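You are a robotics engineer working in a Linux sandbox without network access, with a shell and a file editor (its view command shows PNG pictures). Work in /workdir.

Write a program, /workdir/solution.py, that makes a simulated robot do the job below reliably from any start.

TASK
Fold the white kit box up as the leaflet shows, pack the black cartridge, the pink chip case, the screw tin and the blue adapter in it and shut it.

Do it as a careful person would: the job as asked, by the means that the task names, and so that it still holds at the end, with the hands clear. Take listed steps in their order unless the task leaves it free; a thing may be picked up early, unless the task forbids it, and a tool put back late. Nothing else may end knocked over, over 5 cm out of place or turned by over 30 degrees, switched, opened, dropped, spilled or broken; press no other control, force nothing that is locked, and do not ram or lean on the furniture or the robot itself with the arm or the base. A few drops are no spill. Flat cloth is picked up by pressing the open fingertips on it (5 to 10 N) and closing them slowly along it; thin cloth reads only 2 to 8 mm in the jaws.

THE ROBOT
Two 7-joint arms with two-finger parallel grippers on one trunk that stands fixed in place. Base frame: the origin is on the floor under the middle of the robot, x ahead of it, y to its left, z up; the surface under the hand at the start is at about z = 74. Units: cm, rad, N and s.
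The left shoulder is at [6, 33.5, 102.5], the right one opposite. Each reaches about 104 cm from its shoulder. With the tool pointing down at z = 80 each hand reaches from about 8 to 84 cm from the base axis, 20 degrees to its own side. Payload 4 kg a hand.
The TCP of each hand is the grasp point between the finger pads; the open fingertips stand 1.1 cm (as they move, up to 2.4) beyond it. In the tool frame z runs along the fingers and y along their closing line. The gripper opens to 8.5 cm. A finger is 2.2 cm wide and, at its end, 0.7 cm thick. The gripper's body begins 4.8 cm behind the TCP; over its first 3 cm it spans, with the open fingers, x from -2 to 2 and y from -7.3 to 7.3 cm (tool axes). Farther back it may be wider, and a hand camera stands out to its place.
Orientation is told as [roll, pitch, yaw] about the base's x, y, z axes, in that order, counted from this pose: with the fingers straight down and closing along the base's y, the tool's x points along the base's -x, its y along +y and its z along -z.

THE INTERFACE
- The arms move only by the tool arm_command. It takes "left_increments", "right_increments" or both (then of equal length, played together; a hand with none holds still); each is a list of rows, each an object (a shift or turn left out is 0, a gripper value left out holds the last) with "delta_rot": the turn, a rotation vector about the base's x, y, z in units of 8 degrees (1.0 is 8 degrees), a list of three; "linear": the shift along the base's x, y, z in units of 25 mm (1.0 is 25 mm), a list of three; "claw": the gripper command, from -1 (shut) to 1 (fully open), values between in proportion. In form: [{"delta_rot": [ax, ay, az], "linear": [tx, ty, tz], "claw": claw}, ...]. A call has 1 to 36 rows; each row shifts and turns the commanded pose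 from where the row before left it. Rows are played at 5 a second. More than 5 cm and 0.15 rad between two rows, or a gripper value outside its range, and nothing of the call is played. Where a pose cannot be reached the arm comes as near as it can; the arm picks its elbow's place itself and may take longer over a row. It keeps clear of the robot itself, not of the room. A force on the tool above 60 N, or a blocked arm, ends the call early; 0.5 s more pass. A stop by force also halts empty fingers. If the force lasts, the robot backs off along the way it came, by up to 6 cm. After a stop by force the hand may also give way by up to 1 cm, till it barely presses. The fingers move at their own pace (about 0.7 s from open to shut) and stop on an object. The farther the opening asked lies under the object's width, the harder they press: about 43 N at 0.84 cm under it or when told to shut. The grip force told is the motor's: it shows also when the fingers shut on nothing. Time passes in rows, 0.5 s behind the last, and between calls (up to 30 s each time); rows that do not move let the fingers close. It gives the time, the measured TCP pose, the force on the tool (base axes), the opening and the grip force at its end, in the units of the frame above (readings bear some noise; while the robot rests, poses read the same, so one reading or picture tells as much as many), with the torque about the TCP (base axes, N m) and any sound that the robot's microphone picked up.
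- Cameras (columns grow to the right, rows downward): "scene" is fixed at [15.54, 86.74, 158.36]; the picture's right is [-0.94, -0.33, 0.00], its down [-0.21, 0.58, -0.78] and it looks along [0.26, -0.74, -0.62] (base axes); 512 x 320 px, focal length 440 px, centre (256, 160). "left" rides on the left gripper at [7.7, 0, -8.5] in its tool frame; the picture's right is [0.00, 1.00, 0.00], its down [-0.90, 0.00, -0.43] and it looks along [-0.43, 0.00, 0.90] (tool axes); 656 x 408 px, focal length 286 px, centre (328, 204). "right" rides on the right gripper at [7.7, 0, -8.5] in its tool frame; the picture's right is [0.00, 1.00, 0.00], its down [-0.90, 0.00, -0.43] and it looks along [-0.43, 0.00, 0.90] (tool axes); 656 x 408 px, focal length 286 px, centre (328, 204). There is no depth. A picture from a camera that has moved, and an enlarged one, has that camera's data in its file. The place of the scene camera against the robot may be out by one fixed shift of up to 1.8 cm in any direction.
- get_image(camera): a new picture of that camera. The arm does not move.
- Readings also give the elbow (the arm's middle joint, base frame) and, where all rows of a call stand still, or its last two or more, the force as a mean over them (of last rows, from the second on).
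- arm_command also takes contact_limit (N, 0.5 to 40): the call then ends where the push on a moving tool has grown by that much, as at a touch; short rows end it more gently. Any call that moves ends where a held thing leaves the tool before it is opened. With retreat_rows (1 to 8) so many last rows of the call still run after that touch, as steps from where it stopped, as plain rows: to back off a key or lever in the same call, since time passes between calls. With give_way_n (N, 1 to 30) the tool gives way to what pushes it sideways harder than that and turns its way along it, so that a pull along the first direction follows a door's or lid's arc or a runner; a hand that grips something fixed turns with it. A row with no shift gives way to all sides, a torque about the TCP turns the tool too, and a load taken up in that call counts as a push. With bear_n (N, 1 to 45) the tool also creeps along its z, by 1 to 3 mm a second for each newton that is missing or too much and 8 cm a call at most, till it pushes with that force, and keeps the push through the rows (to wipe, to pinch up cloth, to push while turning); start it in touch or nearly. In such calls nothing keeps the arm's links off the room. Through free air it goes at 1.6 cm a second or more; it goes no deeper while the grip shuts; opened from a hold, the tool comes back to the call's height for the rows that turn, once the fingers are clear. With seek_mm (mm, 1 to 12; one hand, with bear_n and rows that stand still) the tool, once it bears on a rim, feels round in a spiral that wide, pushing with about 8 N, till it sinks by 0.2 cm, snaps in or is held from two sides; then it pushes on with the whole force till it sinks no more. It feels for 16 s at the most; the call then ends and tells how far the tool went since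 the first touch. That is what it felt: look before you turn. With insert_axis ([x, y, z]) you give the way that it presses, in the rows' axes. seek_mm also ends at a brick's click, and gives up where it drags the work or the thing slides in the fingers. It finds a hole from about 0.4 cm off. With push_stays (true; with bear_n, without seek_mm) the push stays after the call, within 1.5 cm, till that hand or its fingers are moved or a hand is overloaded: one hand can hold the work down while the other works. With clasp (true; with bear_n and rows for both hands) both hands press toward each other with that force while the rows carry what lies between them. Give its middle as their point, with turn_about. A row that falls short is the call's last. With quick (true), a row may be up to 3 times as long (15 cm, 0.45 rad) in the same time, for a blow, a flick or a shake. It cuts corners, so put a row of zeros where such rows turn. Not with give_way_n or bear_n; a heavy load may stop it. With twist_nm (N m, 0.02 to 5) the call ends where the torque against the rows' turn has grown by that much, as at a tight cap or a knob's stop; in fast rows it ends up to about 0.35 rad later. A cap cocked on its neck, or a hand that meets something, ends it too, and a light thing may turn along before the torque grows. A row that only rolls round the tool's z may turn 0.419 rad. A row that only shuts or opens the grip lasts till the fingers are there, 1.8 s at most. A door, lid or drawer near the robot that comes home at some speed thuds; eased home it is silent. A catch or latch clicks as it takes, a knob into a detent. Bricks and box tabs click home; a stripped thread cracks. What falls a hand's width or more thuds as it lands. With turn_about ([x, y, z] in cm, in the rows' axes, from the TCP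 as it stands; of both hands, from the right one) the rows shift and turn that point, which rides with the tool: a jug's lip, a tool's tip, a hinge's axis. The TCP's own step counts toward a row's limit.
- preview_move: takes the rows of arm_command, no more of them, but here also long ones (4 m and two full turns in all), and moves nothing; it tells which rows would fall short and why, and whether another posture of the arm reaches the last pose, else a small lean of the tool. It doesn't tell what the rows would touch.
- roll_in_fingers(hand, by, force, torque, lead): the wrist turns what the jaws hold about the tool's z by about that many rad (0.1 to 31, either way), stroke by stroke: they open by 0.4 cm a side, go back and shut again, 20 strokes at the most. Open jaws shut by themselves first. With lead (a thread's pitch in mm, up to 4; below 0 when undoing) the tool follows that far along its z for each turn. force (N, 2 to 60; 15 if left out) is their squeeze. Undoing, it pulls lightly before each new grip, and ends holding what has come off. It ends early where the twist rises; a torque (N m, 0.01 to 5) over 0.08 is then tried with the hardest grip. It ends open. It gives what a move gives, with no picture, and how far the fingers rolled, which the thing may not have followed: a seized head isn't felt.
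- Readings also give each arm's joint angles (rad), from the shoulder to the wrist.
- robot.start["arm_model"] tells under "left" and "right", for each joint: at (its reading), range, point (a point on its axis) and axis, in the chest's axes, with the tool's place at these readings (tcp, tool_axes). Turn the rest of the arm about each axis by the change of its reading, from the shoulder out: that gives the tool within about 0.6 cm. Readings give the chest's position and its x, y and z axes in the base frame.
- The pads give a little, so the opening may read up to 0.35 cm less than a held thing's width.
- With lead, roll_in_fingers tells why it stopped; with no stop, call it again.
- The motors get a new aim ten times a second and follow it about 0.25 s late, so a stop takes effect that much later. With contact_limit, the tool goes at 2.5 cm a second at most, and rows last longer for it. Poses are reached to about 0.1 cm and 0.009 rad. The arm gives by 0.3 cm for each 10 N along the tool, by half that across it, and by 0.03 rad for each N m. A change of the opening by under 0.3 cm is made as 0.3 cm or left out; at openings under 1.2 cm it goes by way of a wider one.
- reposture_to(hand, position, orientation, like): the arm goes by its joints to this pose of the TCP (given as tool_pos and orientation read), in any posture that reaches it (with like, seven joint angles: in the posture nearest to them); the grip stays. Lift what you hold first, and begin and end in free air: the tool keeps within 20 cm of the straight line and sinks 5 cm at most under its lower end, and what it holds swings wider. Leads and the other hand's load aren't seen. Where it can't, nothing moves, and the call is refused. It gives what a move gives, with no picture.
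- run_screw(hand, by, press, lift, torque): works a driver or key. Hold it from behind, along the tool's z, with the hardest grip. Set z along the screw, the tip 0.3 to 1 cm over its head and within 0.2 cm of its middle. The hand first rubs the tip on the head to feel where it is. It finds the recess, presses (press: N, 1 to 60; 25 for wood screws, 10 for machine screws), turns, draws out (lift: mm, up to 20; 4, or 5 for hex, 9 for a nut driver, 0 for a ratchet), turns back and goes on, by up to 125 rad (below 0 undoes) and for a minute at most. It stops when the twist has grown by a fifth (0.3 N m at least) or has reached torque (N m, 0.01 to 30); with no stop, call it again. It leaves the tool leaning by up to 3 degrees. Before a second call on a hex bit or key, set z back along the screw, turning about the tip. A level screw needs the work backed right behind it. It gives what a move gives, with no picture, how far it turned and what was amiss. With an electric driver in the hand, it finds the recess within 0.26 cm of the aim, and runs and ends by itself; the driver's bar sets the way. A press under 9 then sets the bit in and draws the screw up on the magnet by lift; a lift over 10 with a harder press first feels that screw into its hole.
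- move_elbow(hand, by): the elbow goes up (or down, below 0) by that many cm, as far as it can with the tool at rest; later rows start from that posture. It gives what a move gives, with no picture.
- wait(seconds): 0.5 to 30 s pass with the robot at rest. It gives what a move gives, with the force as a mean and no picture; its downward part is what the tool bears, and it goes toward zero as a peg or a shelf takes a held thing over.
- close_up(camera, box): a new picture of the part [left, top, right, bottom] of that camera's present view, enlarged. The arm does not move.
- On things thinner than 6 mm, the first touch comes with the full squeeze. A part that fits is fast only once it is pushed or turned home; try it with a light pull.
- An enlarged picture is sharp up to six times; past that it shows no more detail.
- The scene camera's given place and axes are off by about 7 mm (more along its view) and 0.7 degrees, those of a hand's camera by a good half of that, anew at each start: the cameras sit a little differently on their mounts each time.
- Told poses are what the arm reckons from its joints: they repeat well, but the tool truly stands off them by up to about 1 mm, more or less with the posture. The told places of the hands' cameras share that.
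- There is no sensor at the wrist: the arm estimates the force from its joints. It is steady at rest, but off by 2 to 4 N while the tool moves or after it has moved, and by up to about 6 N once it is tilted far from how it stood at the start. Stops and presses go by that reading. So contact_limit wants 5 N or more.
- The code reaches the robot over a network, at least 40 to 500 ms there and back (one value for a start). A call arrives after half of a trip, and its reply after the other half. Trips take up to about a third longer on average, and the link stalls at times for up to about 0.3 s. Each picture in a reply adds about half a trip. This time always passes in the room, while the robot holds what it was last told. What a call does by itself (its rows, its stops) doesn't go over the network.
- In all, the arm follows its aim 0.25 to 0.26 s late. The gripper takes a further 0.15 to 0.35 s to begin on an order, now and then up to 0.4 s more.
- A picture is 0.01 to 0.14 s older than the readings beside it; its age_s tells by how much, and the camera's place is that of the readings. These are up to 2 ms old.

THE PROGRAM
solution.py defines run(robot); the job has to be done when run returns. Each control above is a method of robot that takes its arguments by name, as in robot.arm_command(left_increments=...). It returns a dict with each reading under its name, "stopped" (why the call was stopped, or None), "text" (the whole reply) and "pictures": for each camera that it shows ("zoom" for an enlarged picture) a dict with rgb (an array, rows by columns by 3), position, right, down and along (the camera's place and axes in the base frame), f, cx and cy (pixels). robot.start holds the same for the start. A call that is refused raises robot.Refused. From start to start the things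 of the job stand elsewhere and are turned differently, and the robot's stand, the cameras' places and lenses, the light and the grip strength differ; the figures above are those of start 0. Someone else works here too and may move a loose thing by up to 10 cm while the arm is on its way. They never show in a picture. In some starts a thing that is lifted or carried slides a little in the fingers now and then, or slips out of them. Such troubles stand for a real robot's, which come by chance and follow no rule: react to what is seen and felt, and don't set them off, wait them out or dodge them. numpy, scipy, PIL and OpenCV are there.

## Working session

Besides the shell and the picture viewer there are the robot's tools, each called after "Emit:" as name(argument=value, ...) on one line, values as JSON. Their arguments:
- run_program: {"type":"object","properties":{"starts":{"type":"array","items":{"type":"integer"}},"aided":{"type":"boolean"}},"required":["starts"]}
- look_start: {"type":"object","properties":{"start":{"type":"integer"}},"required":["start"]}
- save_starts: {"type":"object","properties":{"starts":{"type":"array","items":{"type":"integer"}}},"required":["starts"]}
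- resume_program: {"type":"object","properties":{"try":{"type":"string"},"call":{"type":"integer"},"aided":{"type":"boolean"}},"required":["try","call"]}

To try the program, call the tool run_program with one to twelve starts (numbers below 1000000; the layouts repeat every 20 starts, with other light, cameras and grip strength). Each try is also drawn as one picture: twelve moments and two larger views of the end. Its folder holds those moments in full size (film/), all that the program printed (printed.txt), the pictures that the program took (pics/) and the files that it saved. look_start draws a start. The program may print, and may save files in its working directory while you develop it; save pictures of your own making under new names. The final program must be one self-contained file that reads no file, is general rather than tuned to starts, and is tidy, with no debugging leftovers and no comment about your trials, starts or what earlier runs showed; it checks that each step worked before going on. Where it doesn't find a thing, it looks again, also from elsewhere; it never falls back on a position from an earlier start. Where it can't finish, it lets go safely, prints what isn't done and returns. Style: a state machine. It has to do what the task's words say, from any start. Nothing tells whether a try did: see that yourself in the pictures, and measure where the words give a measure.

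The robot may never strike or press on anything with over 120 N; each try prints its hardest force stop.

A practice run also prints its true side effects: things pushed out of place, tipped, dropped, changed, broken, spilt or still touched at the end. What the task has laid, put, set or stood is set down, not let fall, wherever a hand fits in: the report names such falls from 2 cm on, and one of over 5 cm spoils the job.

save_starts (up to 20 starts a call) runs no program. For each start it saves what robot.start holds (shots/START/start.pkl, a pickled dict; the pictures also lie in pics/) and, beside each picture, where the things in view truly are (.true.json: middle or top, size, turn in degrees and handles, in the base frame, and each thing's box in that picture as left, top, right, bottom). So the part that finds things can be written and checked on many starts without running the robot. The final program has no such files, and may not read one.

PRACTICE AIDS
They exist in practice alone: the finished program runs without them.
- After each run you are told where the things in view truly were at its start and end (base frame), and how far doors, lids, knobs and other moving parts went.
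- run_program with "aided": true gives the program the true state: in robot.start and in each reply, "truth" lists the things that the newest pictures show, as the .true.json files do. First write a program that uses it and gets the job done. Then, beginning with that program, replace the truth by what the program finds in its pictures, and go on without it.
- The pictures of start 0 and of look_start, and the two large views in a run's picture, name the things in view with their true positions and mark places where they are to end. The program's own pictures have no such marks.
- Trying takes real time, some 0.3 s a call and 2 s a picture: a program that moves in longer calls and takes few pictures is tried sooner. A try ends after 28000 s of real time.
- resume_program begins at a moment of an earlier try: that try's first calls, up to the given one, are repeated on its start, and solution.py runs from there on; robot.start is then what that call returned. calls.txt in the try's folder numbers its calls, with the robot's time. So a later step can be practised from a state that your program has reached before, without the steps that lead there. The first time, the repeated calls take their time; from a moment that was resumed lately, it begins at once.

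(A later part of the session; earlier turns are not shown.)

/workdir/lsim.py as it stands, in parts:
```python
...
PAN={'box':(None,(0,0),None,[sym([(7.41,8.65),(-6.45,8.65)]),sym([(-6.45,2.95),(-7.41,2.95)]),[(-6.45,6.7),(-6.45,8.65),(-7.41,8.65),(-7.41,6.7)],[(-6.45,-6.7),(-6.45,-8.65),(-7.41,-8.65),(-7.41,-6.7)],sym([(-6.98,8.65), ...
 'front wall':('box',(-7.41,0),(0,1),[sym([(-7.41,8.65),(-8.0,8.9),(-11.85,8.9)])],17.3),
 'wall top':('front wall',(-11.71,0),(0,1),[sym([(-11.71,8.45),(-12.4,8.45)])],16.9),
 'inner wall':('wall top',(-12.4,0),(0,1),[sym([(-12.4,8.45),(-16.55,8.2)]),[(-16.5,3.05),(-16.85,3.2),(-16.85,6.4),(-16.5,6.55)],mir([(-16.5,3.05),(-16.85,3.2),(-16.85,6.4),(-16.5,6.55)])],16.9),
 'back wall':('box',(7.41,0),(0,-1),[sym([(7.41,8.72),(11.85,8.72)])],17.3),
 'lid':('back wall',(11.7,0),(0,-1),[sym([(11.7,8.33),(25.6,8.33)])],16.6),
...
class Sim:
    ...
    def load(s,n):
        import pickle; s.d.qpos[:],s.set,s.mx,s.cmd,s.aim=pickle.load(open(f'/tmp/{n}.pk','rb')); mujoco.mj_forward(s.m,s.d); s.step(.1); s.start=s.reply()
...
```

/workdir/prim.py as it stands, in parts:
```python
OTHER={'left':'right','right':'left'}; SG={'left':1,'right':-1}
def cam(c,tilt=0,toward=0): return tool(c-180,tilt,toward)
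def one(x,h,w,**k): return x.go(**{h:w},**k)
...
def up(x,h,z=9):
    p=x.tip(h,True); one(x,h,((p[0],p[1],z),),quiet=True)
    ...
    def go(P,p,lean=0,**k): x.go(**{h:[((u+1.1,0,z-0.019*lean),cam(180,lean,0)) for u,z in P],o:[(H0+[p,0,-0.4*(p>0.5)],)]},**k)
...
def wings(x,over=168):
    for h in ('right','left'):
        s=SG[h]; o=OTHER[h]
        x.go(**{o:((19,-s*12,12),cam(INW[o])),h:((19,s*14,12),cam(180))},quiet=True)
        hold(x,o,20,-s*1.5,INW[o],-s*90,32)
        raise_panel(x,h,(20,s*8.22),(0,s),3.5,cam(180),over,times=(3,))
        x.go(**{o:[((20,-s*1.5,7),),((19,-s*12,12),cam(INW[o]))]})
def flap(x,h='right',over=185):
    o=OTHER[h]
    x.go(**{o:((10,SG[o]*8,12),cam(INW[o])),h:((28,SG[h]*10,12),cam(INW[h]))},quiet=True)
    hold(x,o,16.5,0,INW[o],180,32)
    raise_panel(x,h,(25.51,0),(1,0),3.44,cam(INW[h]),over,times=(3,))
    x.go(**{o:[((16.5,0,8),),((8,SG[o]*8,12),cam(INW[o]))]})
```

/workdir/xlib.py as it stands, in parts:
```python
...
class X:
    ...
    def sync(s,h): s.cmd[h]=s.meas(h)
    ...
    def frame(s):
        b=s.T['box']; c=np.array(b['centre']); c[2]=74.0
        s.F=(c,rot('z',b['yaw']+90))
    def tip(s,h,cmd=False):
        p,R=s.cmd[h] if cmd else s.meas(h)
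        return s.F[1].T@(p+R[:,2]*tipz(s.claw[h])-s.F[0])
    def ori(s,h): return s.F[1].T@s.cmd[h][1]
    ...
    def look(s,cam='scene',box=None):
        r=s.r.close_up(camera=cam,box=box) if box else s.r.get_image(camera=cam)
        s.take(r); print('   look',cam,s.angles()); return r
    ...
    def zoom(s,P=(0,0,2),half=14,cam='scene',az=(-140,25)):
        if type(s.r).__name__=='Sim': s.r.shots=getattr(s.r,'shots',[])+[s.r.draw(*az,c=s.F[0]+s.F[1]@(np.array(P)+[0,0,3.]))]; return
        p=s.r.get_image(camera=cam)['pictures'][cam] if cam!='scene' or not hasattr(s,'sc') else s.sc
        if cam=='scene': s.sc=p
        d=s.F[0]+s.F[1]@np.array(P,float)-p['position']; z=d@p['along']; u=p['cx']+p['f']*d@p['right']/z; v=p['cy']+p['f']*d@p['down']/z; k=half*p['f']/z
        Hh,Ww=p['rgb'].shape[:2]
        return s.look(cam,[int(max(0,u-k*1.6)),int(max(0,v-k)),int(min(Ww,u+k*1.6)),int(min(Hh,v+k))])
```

Emit:
resume_program(try="024_start2", call=69, aided=true)

```text
start 2: the program ran to its end; ended at 311 s after 44 calls; force stops 0; side effects: none; picture: runs/025_start2/film.png
truly, at the start (base frame, cm): white kit box middle [40.0, 1.7, 74.1], turned -70.0 degrees; black cartridge middle [42.4, 26.7, 74.9], turned -58.0 degrees; white kit box inside top [40.1, 1.7, 74.3], turned -70.0 degrees; pink chip case middle [55.3, 27.5, 75.0], turned -51.0 degrees; screw tin middle [43.1, -23.8, 75.0], turned 172.0 degrees; blue adapter middle [32.4, -21.6, 74.8], turned 5.0 degrees; white kit box right side middle [43.6, -8.5, 74.1], turned to 0.0 degrees (shut 90.0, open 0.0); white kit box right back ear middle [52.6, -5.3, 74.1], turned to 0.0 degrees (shut 90.0, open 0.0); white kit box right front ear middle [34.4, -11.8, 74.1],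 turned to -0.0 degrees (shut 90.0, open 0.0); joystick cover middle [44.5, -38.0, 76.3], turned -88.0 degrees; white kit box right lid wing middle [61.1, -1.2, 74.1], turned to 0.0 degrees (shut 90.0, open 0.0); white kit box left back ear middle [45.3, 15.0, 74.1], turned to 0.0 degrees (shut 90.0, open 0.0); white kit box left lid wing middle [54.5, 17.3, 74.1], turned to 0.0 degrees (shut 90.0, open 0.0); white kit box back wall middle [49.0, 4.9, 74.1], turned to -0.0 degrees (shut 90.0, open 0.0); white kit box left side middle [36.3, 11.9, 74.1], turned to 0.0 degrees (shut 90.0, open 0.0); fire button middle [32.5, -34.5, 75.4], turned -90.0 degrees
truly, at the end (base frame, cm): white kit box middle [40.9, 0.8, 74.2], turned -69.0 degrees; black cartridge middle [42.4, 26.7, 74.9], turned -58.0 degrees; white kit box inside top [41.0, 0.8, 74.3], turned -69.0 degrees; pink chip case middle [55.3, 27.5, 75.0], turned -51.0 degrees; screw tin middle [43.1, -23.8, 75.0], turned 172.0 degrees; blue adapter middle [32.4, -21.6, 74.8], turned 5.0 degrees; white kit box left back ear middle [45.5, 9.3, 76.3], turned to 82.4 degrees (shut 90.0, open 0.0); white kit box left side middle [37.7, 8.8, 76.3], turned to 90.1 degrees (shut 90.0, open 0.0); white kit box back wall middle [49.8, 4.3, 74.2], turned to -0.2 degrees (shut 90.0, open 0.0); white kit box left lid wing middle [54.9, 16.8, 74.2], turned to 1.1 degrees (shut 90.0, open 0.0); white kit box lid middle [58.2, 7.5, 74.1], turned to 0.1 degrees (shut 90.0, open 0.0); white kit box right back ear middle [50.0, -2.3, 76.3], turned to 81.2 degrees (shut 90.0, open 0.0); white kit box left front ear middle [32.1, 3.7, 76.3], turned to 89.5 degrees (shut 90.0, open 0.0); white kit box wall top middle [34.2,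 -1.8, 78.5], turned to 88.3 degrees (shut 90.0, open 0.0); white kit box inner wall middle [34.6, -1.7, 76.4], turned to 90.7 degrees (shut 90.0, open 0.0); white kit box right lid wing middle [61.4, 0.1, 75.8], turned to 93.5 degrees (shut 90.0, open 0.0)
truly, parts that move: white kit box right side turns from 90 (shut) to 0 (open) degrees: 0 at the start, 0 to 90.6 on the way, 90.1 at the end; white kit box right back ear turns from 90 (shut) to 0 (open) degrees: 0 at the start, 0 to 81.3 on the way, 81.2 at the end; white kit box right front ear turns from 90 (shut) to 0 (open) degrees: -0 at the start, -0 to 98.7 on the way, 89.5 at the end; white kit box right lid wing turns from 90 (shut) to 0 (open) degrees: 0 at the start, 0 to 162.1 on the way, 93.5 at the end; white kit box left back ear turns from 90 (shut) to 0 (open) degrees: 0 at the start, 0 to 82.5 on the way, 82.4 at the end; white kit box left lid wing turns from 90 (shut) to 0 (open) degrees: 0 at the start, 0 to 5.7 on the way, 1.1 at the end; white kit box back wall turns from 90 (shut) to 0 (open) degrees: -0 at the start, -0.2 to 0.3 on the way, -0.2 at the end; white kit box left side turns from 90 (shut) to 0 (open) degrees: 0 at the start, 0 to 90.6 on the way, 90.1 at the end
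   look scene SL=90 SR=90 fl=90 fr=90 bl=82 br=81 F=89 T=88 I=91 box(40.3 1.5 74.1 y-70 t0)
#2 L[3.5 0.3 6.6|-0 -1 -3]  box(0.1 0.2 0.1 y-70 t0)
   look scene 
wait #13 R[20.2 -6.5 1.0|-0 -4 3] wr=162 fp=1 box(-0.0 -0.1 0.2 y-70 t0)
#14 R[20.0 -11.8 3.2|1 1 1] wr=94 box(0.1 -0.1 0.2 y-70 t0)
#16 L[19.0 12.3 10.5|1 2 1]  box(0.0 0.0 0.2 y-70 t0)
wait #26 L[20.1 6.8 0.3|-5 11 17] wl=1 box(0.3 -1.0 0.2 y-69 t0)
#27 L[20.0 11.9 1.7|0 1 -2] 
#29 R[19.0 -11.9 11.9|0 -0 1]  box(0.2 -0.9 0.2 y-69 t0)
  ! ['right hand out of reach, approached as far as the arm can: row 13 (row 13: joint 4 at its end (1 is at the shoulder); short by 0.6 cm and 0.0 rad)']
  ! ['right hand out of reach, approached as far as the arm can: row 1 (row 1: joint 4 at its end (1 is at the shoulder); short by 1.1 cm and 0.0 rad)']
  ! ['right hand out of reach, approached as far as the arm can: row 6 (row 6: joint 4 at its end (1 is at the shoulder); short by 0.7 cm and 0.0 rad)']
wait #39 R[19.5 -9.4 11.8|-1 -1 0]  box(0.3 -1.1 0.2 y-69 t0)
#40 R[25.0 -9.3 14.9|-1 1 1] 
#42 L[8.8 8.5 10.2|-1 1 -2] 
   look scene
```

```bash
cd /workdir
cat > maps.py <<'E'
import json,glob,numpy as np,cv2,pickle
from lsim import PAN
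def truth(n):
    T={}
    for f in glob.glob(f'shots/{n}/pics/*.true.json'):
        d=json.load(open(f)); d=d if isinstance(d,list) else d.get('things',d)
        for t in d: T[t['name']]=t
    return T
if __name__=='__main__':
  ims=[]
  for n in range(20):
    T=truth(n); k=3.0; im=np.full((240,330,3),255,'u1'); P=lambda p:(int(165-k*p[1]),int(290-k*p[0]))
    b=T.get('white kit box')
    if b is None: print(n,'no box',list(T)); ims.append(im); continue
    th=np.radians(b['yaw']+90); R=np.array([[np.cos(th),-np.sin(th)],[np.sin(th),np.cos(th)]])
    for x in (20,40,60,80): cv2.line(im,P((x,-60)),P((x,60)),(220,220,220))
    cv2.line(im,P((0,0)),P((100,0)),(220,220,220))
    for v in PAN.values():
        for o in v[3]: cv2.polylines(im,[np.array([P(R@q+b['centre'][:2]) for q in o])],1,(0,0,0))
    for m,t in T.items():
        if 'white kit' in m or 'size' not in t: continue
        a=np.radians(t.get('yaw',0)); Q=np.array([[np.cos(a),-np.sin(a)],[np.sin(a),np.cos(a)]]); s=np.array(t['size'][:2])/2
        c={'black cartridge':(0,0,0),'pink chip case':(200,100,255),'screw tin':(120,120,120),'blue adapter':(255,0,0)}.get(m)
        q=np.array([P(Q@(s*e)+t['centre'][:2]) for e in ((1,1),(1,-1),(-1,-1),(-1,1))])
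        cv2.fillPoly(im,[q],c) if c else cv2.polylines(im,[q],1,(0,160,0))
    cv2.putText(im,f"{n} ({b['centre'][0]:.0f},{b['centre'][1]:.0f}) {np.degrees(th):.0f}",(2,14),0,.5,(0,0,255)); cv2.rectangle(im,(0,0),(329,239),(0,0,0)); ims.append(im)
  cv2.imwrite('v/a.png',np.vstack([np.hstack(ims[i:i+4]) for i in range(0,20,4)]))
  s=pickle.load(open('shots/0/start.pkl','rb')); print(s['arm_model'])
E
python3 maps.py
```

```text
{'left': {'at': [-0.03403, 0.56095, -0.69324, 1.33012, 0.35448, 1.37497, 2.48989], 'range': [[-3.05433, 3.05433], [-2.19911, 2.19911], [-3.05433, 3.05433], [0.03491, 2.53073], [-3.05433, 3.05433], [-2.04204, 2.04204], [-3.05433, 3.05433]], 'point': [[6.0, 33.0, -12.84], [5.98, 33.54, 0.0], [17.15, 34.56, 17.81], [28.0, 34.43, 35.84], [43.93, 21.54, 31.99], [52.19, 15.23, 29.91], [52.17, 15.24, 13.17]], 'axis': [[0.0, 0.0, -1.0], [-0.0341, 0.9994, 0.0], [0.5317, 0.0181, 0.8467], [0.5146, 0.7872, -0.34], [0.7801, -0.5944, -0.1955], [0.6061, 0.7954, 0.0004], [-0.0005, 0.0009, -1.0]], 'slides': [False, False, False, False, False, False, False], 'tcp': [52.16, 15.25, -1.04], 'tool_axes': [[-1.0, -0.0005, 0.0005], [-0.0005, 1.0, 0.0009], [-0.0005, 0.0009, -1.0]]}, 'right': {'at': [-0.45221, 0.562, -1.1205, 1.47725, 0.50772, 1.41703, 2.4569], 'range': [[-3.05433, 3.05433], [-2.19911, 2.19911], [-3.05433, 3.05433], [0.03491, 2.53073], [-3.05433, 3.05433], [-2.04204, 2.04204], [-3.05433, 3.05433]], 'point': [[6.0, -33.0, -12.84], [5.77, -33.48, 0.0], [15.57, -38.96, 17.8], [25.34, -43.39, 35.91], [41.0, -29.92, 33.05], [49.1, -23.29, 31.44], [49.12, -23.28, 14.7]], 'axis': [[0.0, 0.0, 1.0], [0.437, 0.8995, 0.0], [-0.4793, 0.2329, -0.8462], [-0.4951, 0.7244, 0.4798], [-0.7663, -0.6243, 0.1519], [-0.6318, 0.7752, -0.0009], [-0.0016, -0.0001, 1.0]], 'slides':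 [False, False, False, False, False, False, False], 'tcp': [49.14, -23.27, 0.49], 'tool_axes': [[-1.0, 0.0009, -0.0016], [0.0009, 1.0, 0.0001], [0.0016, 0.0001, -1.0]]}}
```

View /workdir/v/a.png

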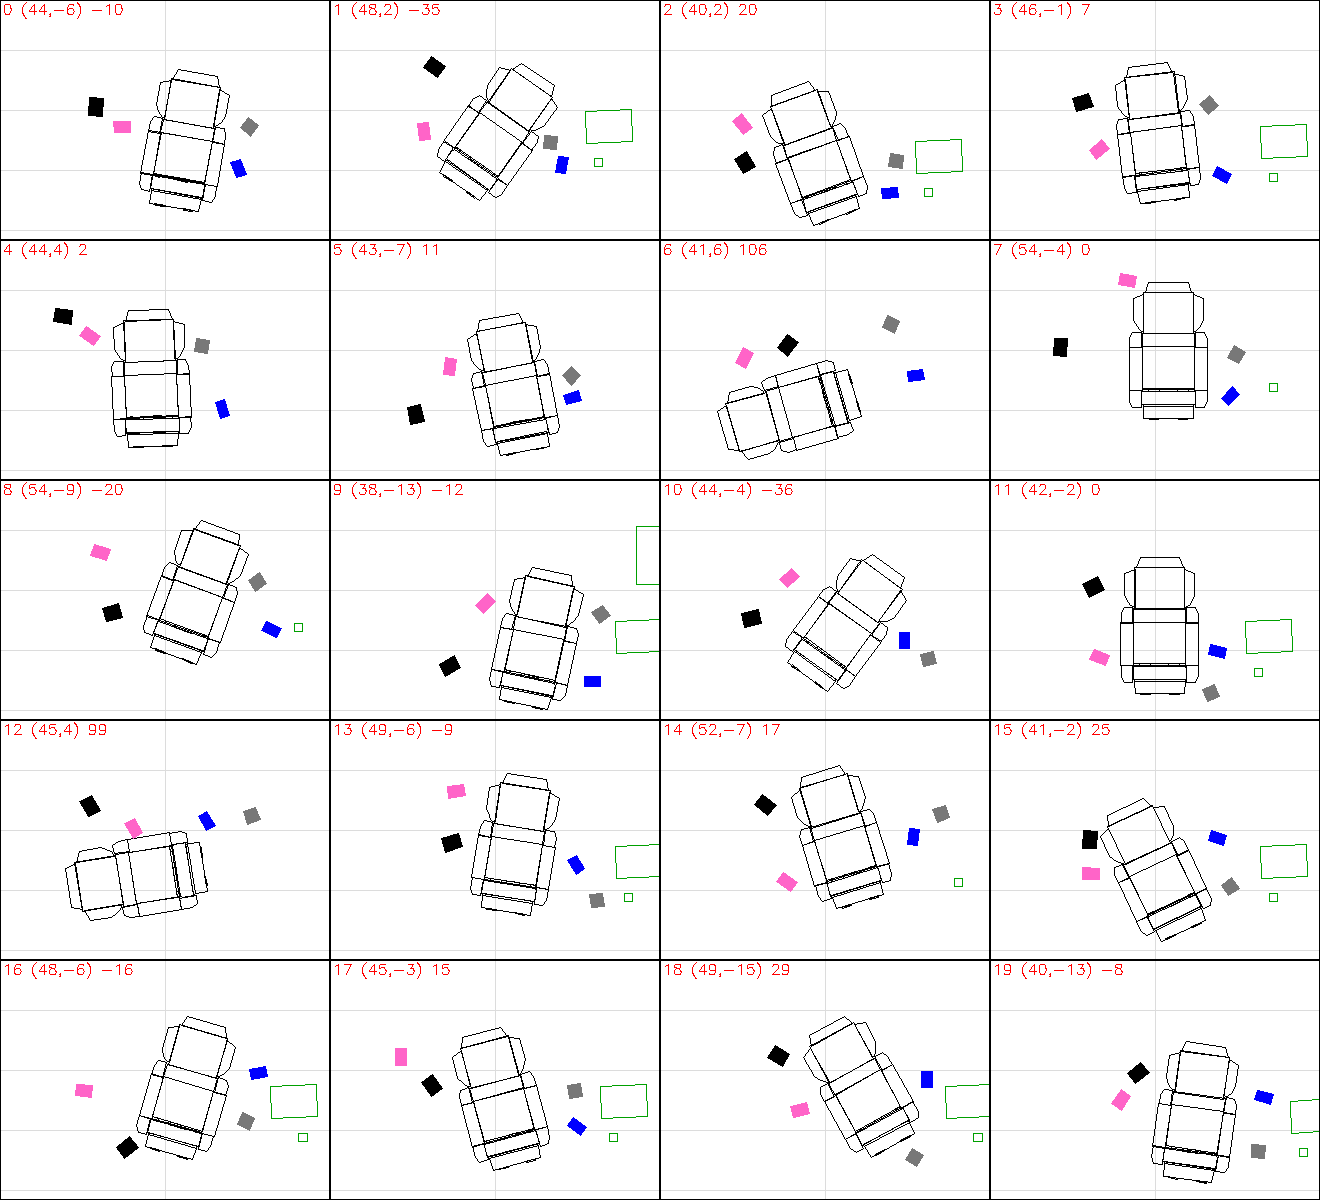

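```bash
cd /workdir
cat >> prim.py <<'E'
def drag(x,h,du,dv):
    one(x,h,[((0,0,9),cam(180),-1),((0,0,1),),((0,0,-0.1),),((du,dv,-0.1),)],v=0.8,hold=1)
    one(x,h,[((du,dv,1),),((du,dv,9),)],v=1); x.look(); x.frame()
E
cat > e.py <<'E'
def run(robot):
    x=X(robot); x.look(); x.frame()
    x.go(left=[((3.5,0,8),),((3,14,12),)],right=((-3,-12,12),)); x.sync('left'); x.sync('right'); x.look(); x.frame()
    drag(x,'right',-7,1)
    wings(x,160); x.look(); x.frame(); flap(x); x.zoom((15,0,2))
E
./mk e.py
```

```text
(no output)
```

Emit:
resume_program(try="024_start2", call=69, aided=true)

```text
start 2: the program ran to its end; ended at 324 s after 49 calls; force stops 0; side effects: none; picture: runs/026_start2/film.png
truly, at the start (base frame, cm): white kit box middle [40.0, 1.7, 74.1], turned -70.0 degrees; black cartridge middle [42.4, 26.7, 74.9], turned -58.0 degrees; white kit box inside top [40.1, 1.7, 74.3], turned -70.0 degrees; pink chip case middle [55.3, 27.5, 75.0], turned -51.0 degrees; screw tin middle [43.1, -23.8, 75.0], turned 172.0 degrees; blue adapter middle [32.4, -21.6, 74.8], turned 5.0 degrees; white kit box right side middle [43.6, -8.5, 74.1], turned to 0.0 degrees (shut 90.0, open 0.0); white kit box right back ear middle [52.6, -5.3, 74.1], turned to 0.0 degrees (shut 90.0, open 0.0); white kit box right front ear middle [34.4, -11.8, 74.1], turned to -0.0 degrees (shut 90.0, open 0.0); joystick cover middle [44.5, -38.0, 76.3], turned -88.0 degrees; white kit box right lid wing middle [61.1, -1.2, 74.1], turned to 0.0 degrees (shut 90.0, open 0.0); white kit box left back ear middle [45.3, 15.0, 74.1], turned to 0.0 degrees (shut 90.0, open 0.0); white kit box left lid wing middle [54.5, 17.3, 74.1], turned to 0.0 degrees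 (shut 90.0, open 0.0); white kit box back wall middle [49.0, 4.9, 74.1], turned to -0.0 degrees (shut 90.0, open 0.0); white kit box left side middle [36.3, 11.9, 74.1], turned to 0.0 degrees (shut 90.0, open 0.0); fire button middle [32.5, -34.5, 75.4], turned -90.0 degrees
truly, at the end (base frame, cm): white kit box middle [36.1, 0.5, 74.2], turned -70.0 degrees; black cartridge middle [42.4, 26.7, 74.9], turned -58.0 degrees; white kit box inside top [36.3, 0.6, 74.3], turned -70.0 degrees; pink chip case middle [55.3, 27.5, 75.0], turned -51.0 degrees; screw tin middle [43.1, -23.8, 75.0], turned 172.0 degrees; blue adapter middle [32.4, -21.6, 74.8], turned 5.0 degrees; white kit box left back ear middle [40.9, 8.9, 76.3], turned to 82.3 degrees (shut 90.0, open 0.0); white kit box left side middle [33.1, 8.6, 76.3], turned to 90.1 degrees (shut 90.0, open 0.0); white kit box back wall middle [45.1, 3.8, 74.2], turned to -0.0 degrees (shut 90.0, open 0.0); white kit box left lid wing middle [50.5, 16.2, 74.5], turned to 13.8 degrees (shut 90.0, open 0.0); white kit box right back ear middle [45.2, -2.8, 76.3], turned to 81.1 degrees (shut 90.0, open 0.0); white kit box lid middle [53.6, 6.9, 74.1], turned to 0.0 degrees (shut 90.0, open 0.0); white kit box wall top middle [29.4, -1.9, 78.5], turned to 88.3 degrees (shut 90.0, open 0.0); white kit box inner wall middle [29.8, -1.8, 76.4], turned to 90.7 degrees (shut 90.0, open 0.0); white kit box front wall middle [29.1, -2.0, 76.3], turned to 89.3 degrees (shut 90.0, open 0.0); white kit box right side middle [39.1, -7.6, 76.3], turned to 90.1 degrees (shut 90.0, open 0.0)
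truly, parts that move: white kit box right side turns from 90 (shut) to 0 (open) degrees: 0 at the start, 0 to 90.2 on the way, 90.1 at the end; white kit box right back ear turns from 90 (shut) to 0 (open) degrees: 0 at the start, 0 to 81.3 on the way, 81.1 at the end; white kit box right front ear turns from 90 (shut) to 0 (open) degrees: -0 at the start, -0 to 89.5 on the way, 89.5 at the end; white kit box right lid wing turns from 90 (shut) to 0 (open) degrees: 0 at the start, 0 to 154.7 on the way, 83 at the end; white kit box left back ear turns from 90 (shut) to 0 (open) degrees: 0 at the start, 0 to 82.4 on the way, 82.3 at the end; white kit box left lid wing turns from 90 (shut) to 0 (open) degrees: 0 at the start, 0 to 35 on the way, 13.8 at the end; white kit box back wall turns from 90 (shut) to 0 (open) degrees: -0 at the start, -0.1 to 0.3 on the way, -0 at the end; white kit box left side turns from 90 (shut) to 0 (open) degrees: 0 at the start, 0 to 90.3 on the way, 90.1 at the end
   look scene SL=90 SR=90 fr=90 bl=82 br=81 F=89 T=88 I=91 box(40.3 1.5 74.1 y-70 t0)
#2 L[3.0 14.3 10.6|1 1 -3] R[-3.0 -12.0 12.0|-2 0 1]  box(0.0 0.1 0.1 y-70 t0)
   look scene 
#5 R[-6.6 1.1 0.3|4 -1 9]  box(-4.4 0.8 0.1 y-70 t0)
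#6 R[-7.0 1.0 9.0|1 -1 1]  box(-4.5 0.9 0.1 y-70 t0)
   look scene 
wait #17 R[20.0 -6.6 1.3|-1 -3 4] wr=155 box(0.0 0.0 0.2 y-70 t0)
#18 R[19.9 -11.7 3.1|-0 -0 2] wr=83
#20 L[19.0 12.0 12.0|-0 -0 1] 
wait #30 L[20.0 6.3 1.2|1 2 -1] wl=14 box(0.2 -0.5 0.2 y-70 t0)
#31 L[20.0 11.6 3.2|0 3 -1]  box(0.3 -0.4 0.2 y-70 t0)
#33 R[19.0 -11.9 11.9|0 0 1]  box(0.1 -0.5 0.2 y-70 t0)
   look scene 
  ! ['right hand out of reach, approached as far as the arm can: row 4 (row 4: joint 4 at its end (1 is at the shoulder); short by 0.8 cm and 0.0 rad)']
  ! ['right hand out of reach, approached as far as the arm can: row 6 (row 6: joint 4 at its end (1 is at the shoulder); short by 0.7 cm and 0.0 rad)']
wait #44 R[22.1 -2.6 11.8|-0 0 1]  box(0.0 0.0 0.2 y-70 t0)
#45 R[27.6 -2.7 15.0|-0 -1 1] 
#47 L[8.0 7.9 11.9|-1 1 0] 
   look scene
```

```bash
cd /workdir
cat >> prim.py <<'E'
CAM={}
def spin(x,h,c,p):
    "turn the hand to camera azimuth c (unwrapped, box frame) on the way to p"
    R=x.ori(h); now=np.degrees(np.arctan2(R[1,0],R[0,0])); lo={'left':140,'right':-140}[h]-np.degrees(np.arctan2(x.F[1][1,0],x.F[1][0,0]))
    now=(now-lo)%360+lo; c=(c-lo)%360+lo; p0=x.tip(h,True); n=int(abs(c-now)//80)+1
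    return [(p0+(np.array(p)-p0)*k/n,cam(now+(c-now)*k/n),-1) for k in range(1,n+1)]
def stance(x,h,P,az,L,back,lean=20,depth=1.4):
    "pusher h outside the hinge point P in direction az, holder 'back' inside it"
    o=OTHER[h]; d=np.array([np.cos(np.radians(az)),np.sin(np.radians(az))]); P=np.array(P,float); Q=P-d*back
    for q in H: up(x,q,12)
    x.go(**{h:spin(x,h,az,(*(P+d*(L+3)),12)),o:spin(x,o,az+180,(*(Q-d*4),12))},w=0.14,quiet=True)
    R=cam(az+180,lean,az+180); low=1.1*abs(R[2,0])
    x.go(**{o:[((*Q,8),R),((*Q,1.5),)],h:[(None,),((*(P+d*(L+2)),1.5),)]},quiet=True)
    x.go(**{o:((*Q,0.3+low-depth),),h:((*(P+d*(L+2)),0.0),)},v=0.5,hold=1,quiet=True)
def fold(x,h,P,az,L,over,dwell,back,push=1.3,first=40):
    stance(x,h,P,az,L,back); o=OTHER[h]; H0=x.tip(o,True); d=np.array([np.cos(np.radians(az)),np.sin(np.radians(az)),0]); P=np.array([*P,0])
    def at(s,z): return (P+d*(s+1.1)+[0,0,max(z,-0.03)],)
    def edge(a,push,low):
        a=np.radians(a); return at(L*np.cos(a)+0.15*np.sin(a)-push,0.15+L*np.sin(a)-0.15*np.cos(a)-low)
    def both(W,p,**k): x.go(**{h:W,o:[(H0+d*q,) for q in np.broadcast_to(p,len(W))]},**k)
    both([edge(0,0,1),edge(0,push,1)],[0,0.7],v=0.4,hold=1)
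    A=np.linspace(0,first,9)[1:]
    both([edge(a,push,0.05) for a in A],0.7,v=0.5,hold=4)
    both([edge(first*0.8,-0.2,0),edge(first*0.4,-1,0),edge(0,-1,1)],0,v=0.7)
    low=L*np.sin(np.radians(0.4*first)); r=L-low; A=np.linspace(first*0.4,90,8)
    both([edge(first*0.4,0,low),edge(first*0.4,1.0,low)]+[edge(a,np.interp(a,[30,70],[1.0,0.4]),low) for a in A[1:]],[0,0.5]+list(np.interp(A[1:],[30,70],[0.5,0.2])),v=0.6,hold=1)
    def face(a):
        a=np.radians(a); return at(r*np.cos(a)+0.15*np.sin(a),0.15+r*np.sin(a)-0.15*np.cos(a))
    both([face(a) for a in np.linspace(100,over,6)],0,v=0.6,hold=int(dwell*5))
    both([face(a) for a in np.linspace(over,100,4)]+[at(2.5,r+0.5),at(2.5,8)],0,v=1.2)
E
cat > e.py <<'E'
def run(robot):
    x=X(robot); x.look(); x.frame()
    fold(x,'right',(20,-8.22),-90,3.5,160,2,9.5)
    fold(x,'left',(20,8.22),90,3.5,160,2,9.5)
    fold(x,'left',(25.51,0),0,3.44,185,4,9.5)
    for q in H: up(x,q,12)
    x.zoom((15,0,2))
E
./mk e.py
```

```text
(no output)
```

Emit:
resume_program(try="026_start2", call=76, aided=true)

```text
start 2: the program ran to its end; ended at 325 s after 38 calls; force stops 0; side effects: none; picture: runs/027_start2/film.png
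truly, at the start (base frame, cm): white kit box middle [40.0, 1.7, 74.1], turned -70.0 degrees; black cartridge middle [42.4, 26.7, 74.9], turned -58.0 degrees; white kit box inside top [40.1, 1.7, 74.3], turned -70.0 degrees; pink chip case middle [55.3, 27.5, 75.0], turned -51.0 degrees; screw tin middle [43.1, -23.8, 75.0], turned 172.0 degrees; blue adapter middle [32.4, -21.6, 74.8], turned 5.0 degrees; white kit box right side middle [43.6, -8.5, 74.1], turned to 0.0 degrees (shut 90.0, open 0.0); white kit box right back ear middle [52.6, -5.3, 74.1], turned to 0.0 degrees (shut 90.0, open 0.0); white kit box right front ear middle [34.4, -11.8, 74.1], turned to -0.0 degrees (shut 90.0, open 0.0); joystick cover middle [44.5, -38.0, 76.3], turned -88.0 degrees; white kit box right lid wing middle [61.1, -1.2, 74.1], turned to 0.0 degrees (shut 90.0, open 0.0); white kit box left back ear middle [45.3, 15.0, 74.1], turned to 0.0 degrees (shut 90.0, open 0.0); white kit box left lid wing middle [54.5, 17.3, 74.1], turned to 0.0 degrees (shut 90.0, open 0.0); white kit box back wall middle [49.0, 4.9, 74.1], turned to -0.0 degrees (shut 90.0, open 0.0); white kit box left side middle [36.3, 11.9, 74.1], turned to 0.0 degrees (shut 90.0, open 0.0); fire button middle [32.5, -34.5, 75.4], turned -90.0 degrees
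truly, at the end (base frame, cm): white kit box middle [35.9, 0.8, 74.2], turned -70.0 degrees; black cartridge middle [42.4, 26.7, 74.9], turned -58.0 degrees; white kit box inside top [36.0, 0.8, 74.3], turned -70.0 degrees; pink chip case middle [55.3, 27.5, 75.0], turned -51.0 degrees; screw tin middle [43.1, -23.8, 75.0], turned 172.0 degrees; blue adapter middle [32.4, -21.6, 74.8], turned 5.0 degrees; white kit box lid flap middle [59.5, 9.5, 75.8], turned to 100.2 degrees (shut 90.0, open 0.0); white kit box lid middle [53.3, 7.2, 74.2], turned to 0.1 degrees (shut 90.0, open 0.0); white kit box back wall middle [44.8, 4.1, 74.2], turned to -0.0 degrees (shut 90.0, open 0.0); white kit box right lid wing middle [56.5, -0.5, 75.8], turned to 85.7 degrees (shut 90.0, open 0.0); white kit box right back ear middle [45.0, -2.5, 76.3], turned to 81.1 degrees (shut 90.0, open 0.0); white kit box left lid wing middle [50.7, 15.2, 75.8], turned to 84.4 degrees (shut 90.0, open 0.0); white kit box left back ear middle [40.7, 9.2, 76.3], turned to 82.3 degrees (shut 90.0, open 0.0); white kit box right side middle [38.8, -7.3, 76.3], turned to 90.1 degrees (shut 90.0, open 0.0); white kit box left side middle [32.9, 8.9, 76.3], turned to 90.2 degrees (shut 90.0, open 0.0); white kit box wall top middle [29.2, -1.7, 78.5], turned to 88.3 degrees (shut 90.0, open 0.0)
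truly, parts that move: white kit box right side turns from 90 (shut) to 0 (open) degrees: 0 at the start, 0 to 90.2 on the way, 90.1 at the end; white kit box right back ear turns from 90 (shut) to 0 (open) degrees: 0 at the start, 0 to 81.3 on the way, 81.1 at the end; white kit box right front ear turns from 90 (shut) to 0 (open) degrees: -0 at the start, -0 to 89.5 on the way, 89.5 at the end; white kit box right lid wing turns from 90 (shut) to 0 (open) degrees: 0 at the start, 0 to 154.4 on the way, 85.7 at the end; white kit box left back ear turns from 90 (shut) to 0 (open) degrees: 0 at the start, 0 to 82.4 on the way, 82.3 at the end; white kit box left lid wing turns from 90 (shut) to 0 (open) degrees: 0 at the start, 0 to 152 on the way, 84.4 at the end; white kit box back wall turns from 90 (shut) to 0 (open) degrees: -0 at the start, -0.1 to 0.3 on the way, -0 at the end; white kit box left side turns from 90 (shut) to 0 (open) degrees: 0 at the start, 0 to 90.3 on the way, 90.2 at the end
   look scene SL=90 SR=90 fr=90 bl=82 br=81 F=89 T=88 I=91 box(35.8 0.9 74.1 y-70 t0)
#7 L[20.1 1.2 0.6|-7 15 26] R[19.9 -12.9 0.0|-2 -15 4]  box(0.0 0.0 0.2 y-70 t0)
#8 L[20.1 1.2 0.6|-7 15 26] R[19.9 -12.1 2.3|-2 -12 5] wr=42
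#9 L[20.1 1.2 0.6|-5 4 23] R[19.9 -13.9 0.0|-2 3 2] wr=18
#10 L[20.1 1.1 0.6|-5 9 24] R[19.9 -9.6 2.6|-0 -5 -0] wr=90
#11 L[20.1 1.2 0.6|-5 5 23] R[19.9 -7.3 1.3|-1 -3 5] wr=154
#12 L[20.1 1.1 0.6|-5 5 23] R[20.0 -11.9 7.8|-0 1 -0] wr=86
#18 L[20.0 12.8 0.0|1 19 4] R[20.1 -1.5 0.6|-10 -10 25]  box(0.1 0.1 0.2 y-70 t0)
#19 L[20.1 11.8 2.4|1 15 5] R[20.2 -1.5 0.6|-8 -10 24] wl=42 box(0.2 -0.2 0.2 y-70 t0)
#20 L[20.0 13.8 0.0|0 2 -0] R[20.2 -1.5 0.6|-8 -4 23] wl=18
#21 L[20.0 9.4 2.6|-0 6 -2] R[20.2 -1.5 0.6|-6 -5 23] wl=90
#22 L[20.0 7.0 1.4|-1 4 3] R[20.2 -1.5 0.6|-7 -4 23] wl=152 box(0.2 -0.1 0.2 y-70 t0)
#23 L[20.0 11.8 8.0|0 2 -2] R[20.3 -1.5 0.6|-7 -3 23] wl=84
#29 L[30.2 -0.0 0.5|18 -2 -1] R[16.3 -0.1 0.6|-13 -4 24] fp=7
#30 L[28.9 0.0 2.9|11 1 5] R[16.4 -0.0 0.6|-12 -4 23] fp=52 box(0.2 -0.2 0.2 y-70 t0)
#31 L[31.1 0.0 0.0|1 3 1] R[16.4 -0.0 0.6|-1 -2 20] fp=25
#32 L[26.6 0.1 2.7|3 2 -2] R[16.4 -0.0 0.6|-3 -2 21] fp=96
#33 L[24.3 0.0 0.6|-2 3 7] R[16.4 -0.0 0.6|-1 -2 20] fp=172 box(0.2 -0.1 0.2 y-70 t0)
#34 L[29.2 -0.0 8.0|-1 2 -2] R[16.4 -0.0 0.6|-1 -2 20] fp=100
   look scene  box(0.1 -0.1 0.2 y-70 t0)
```

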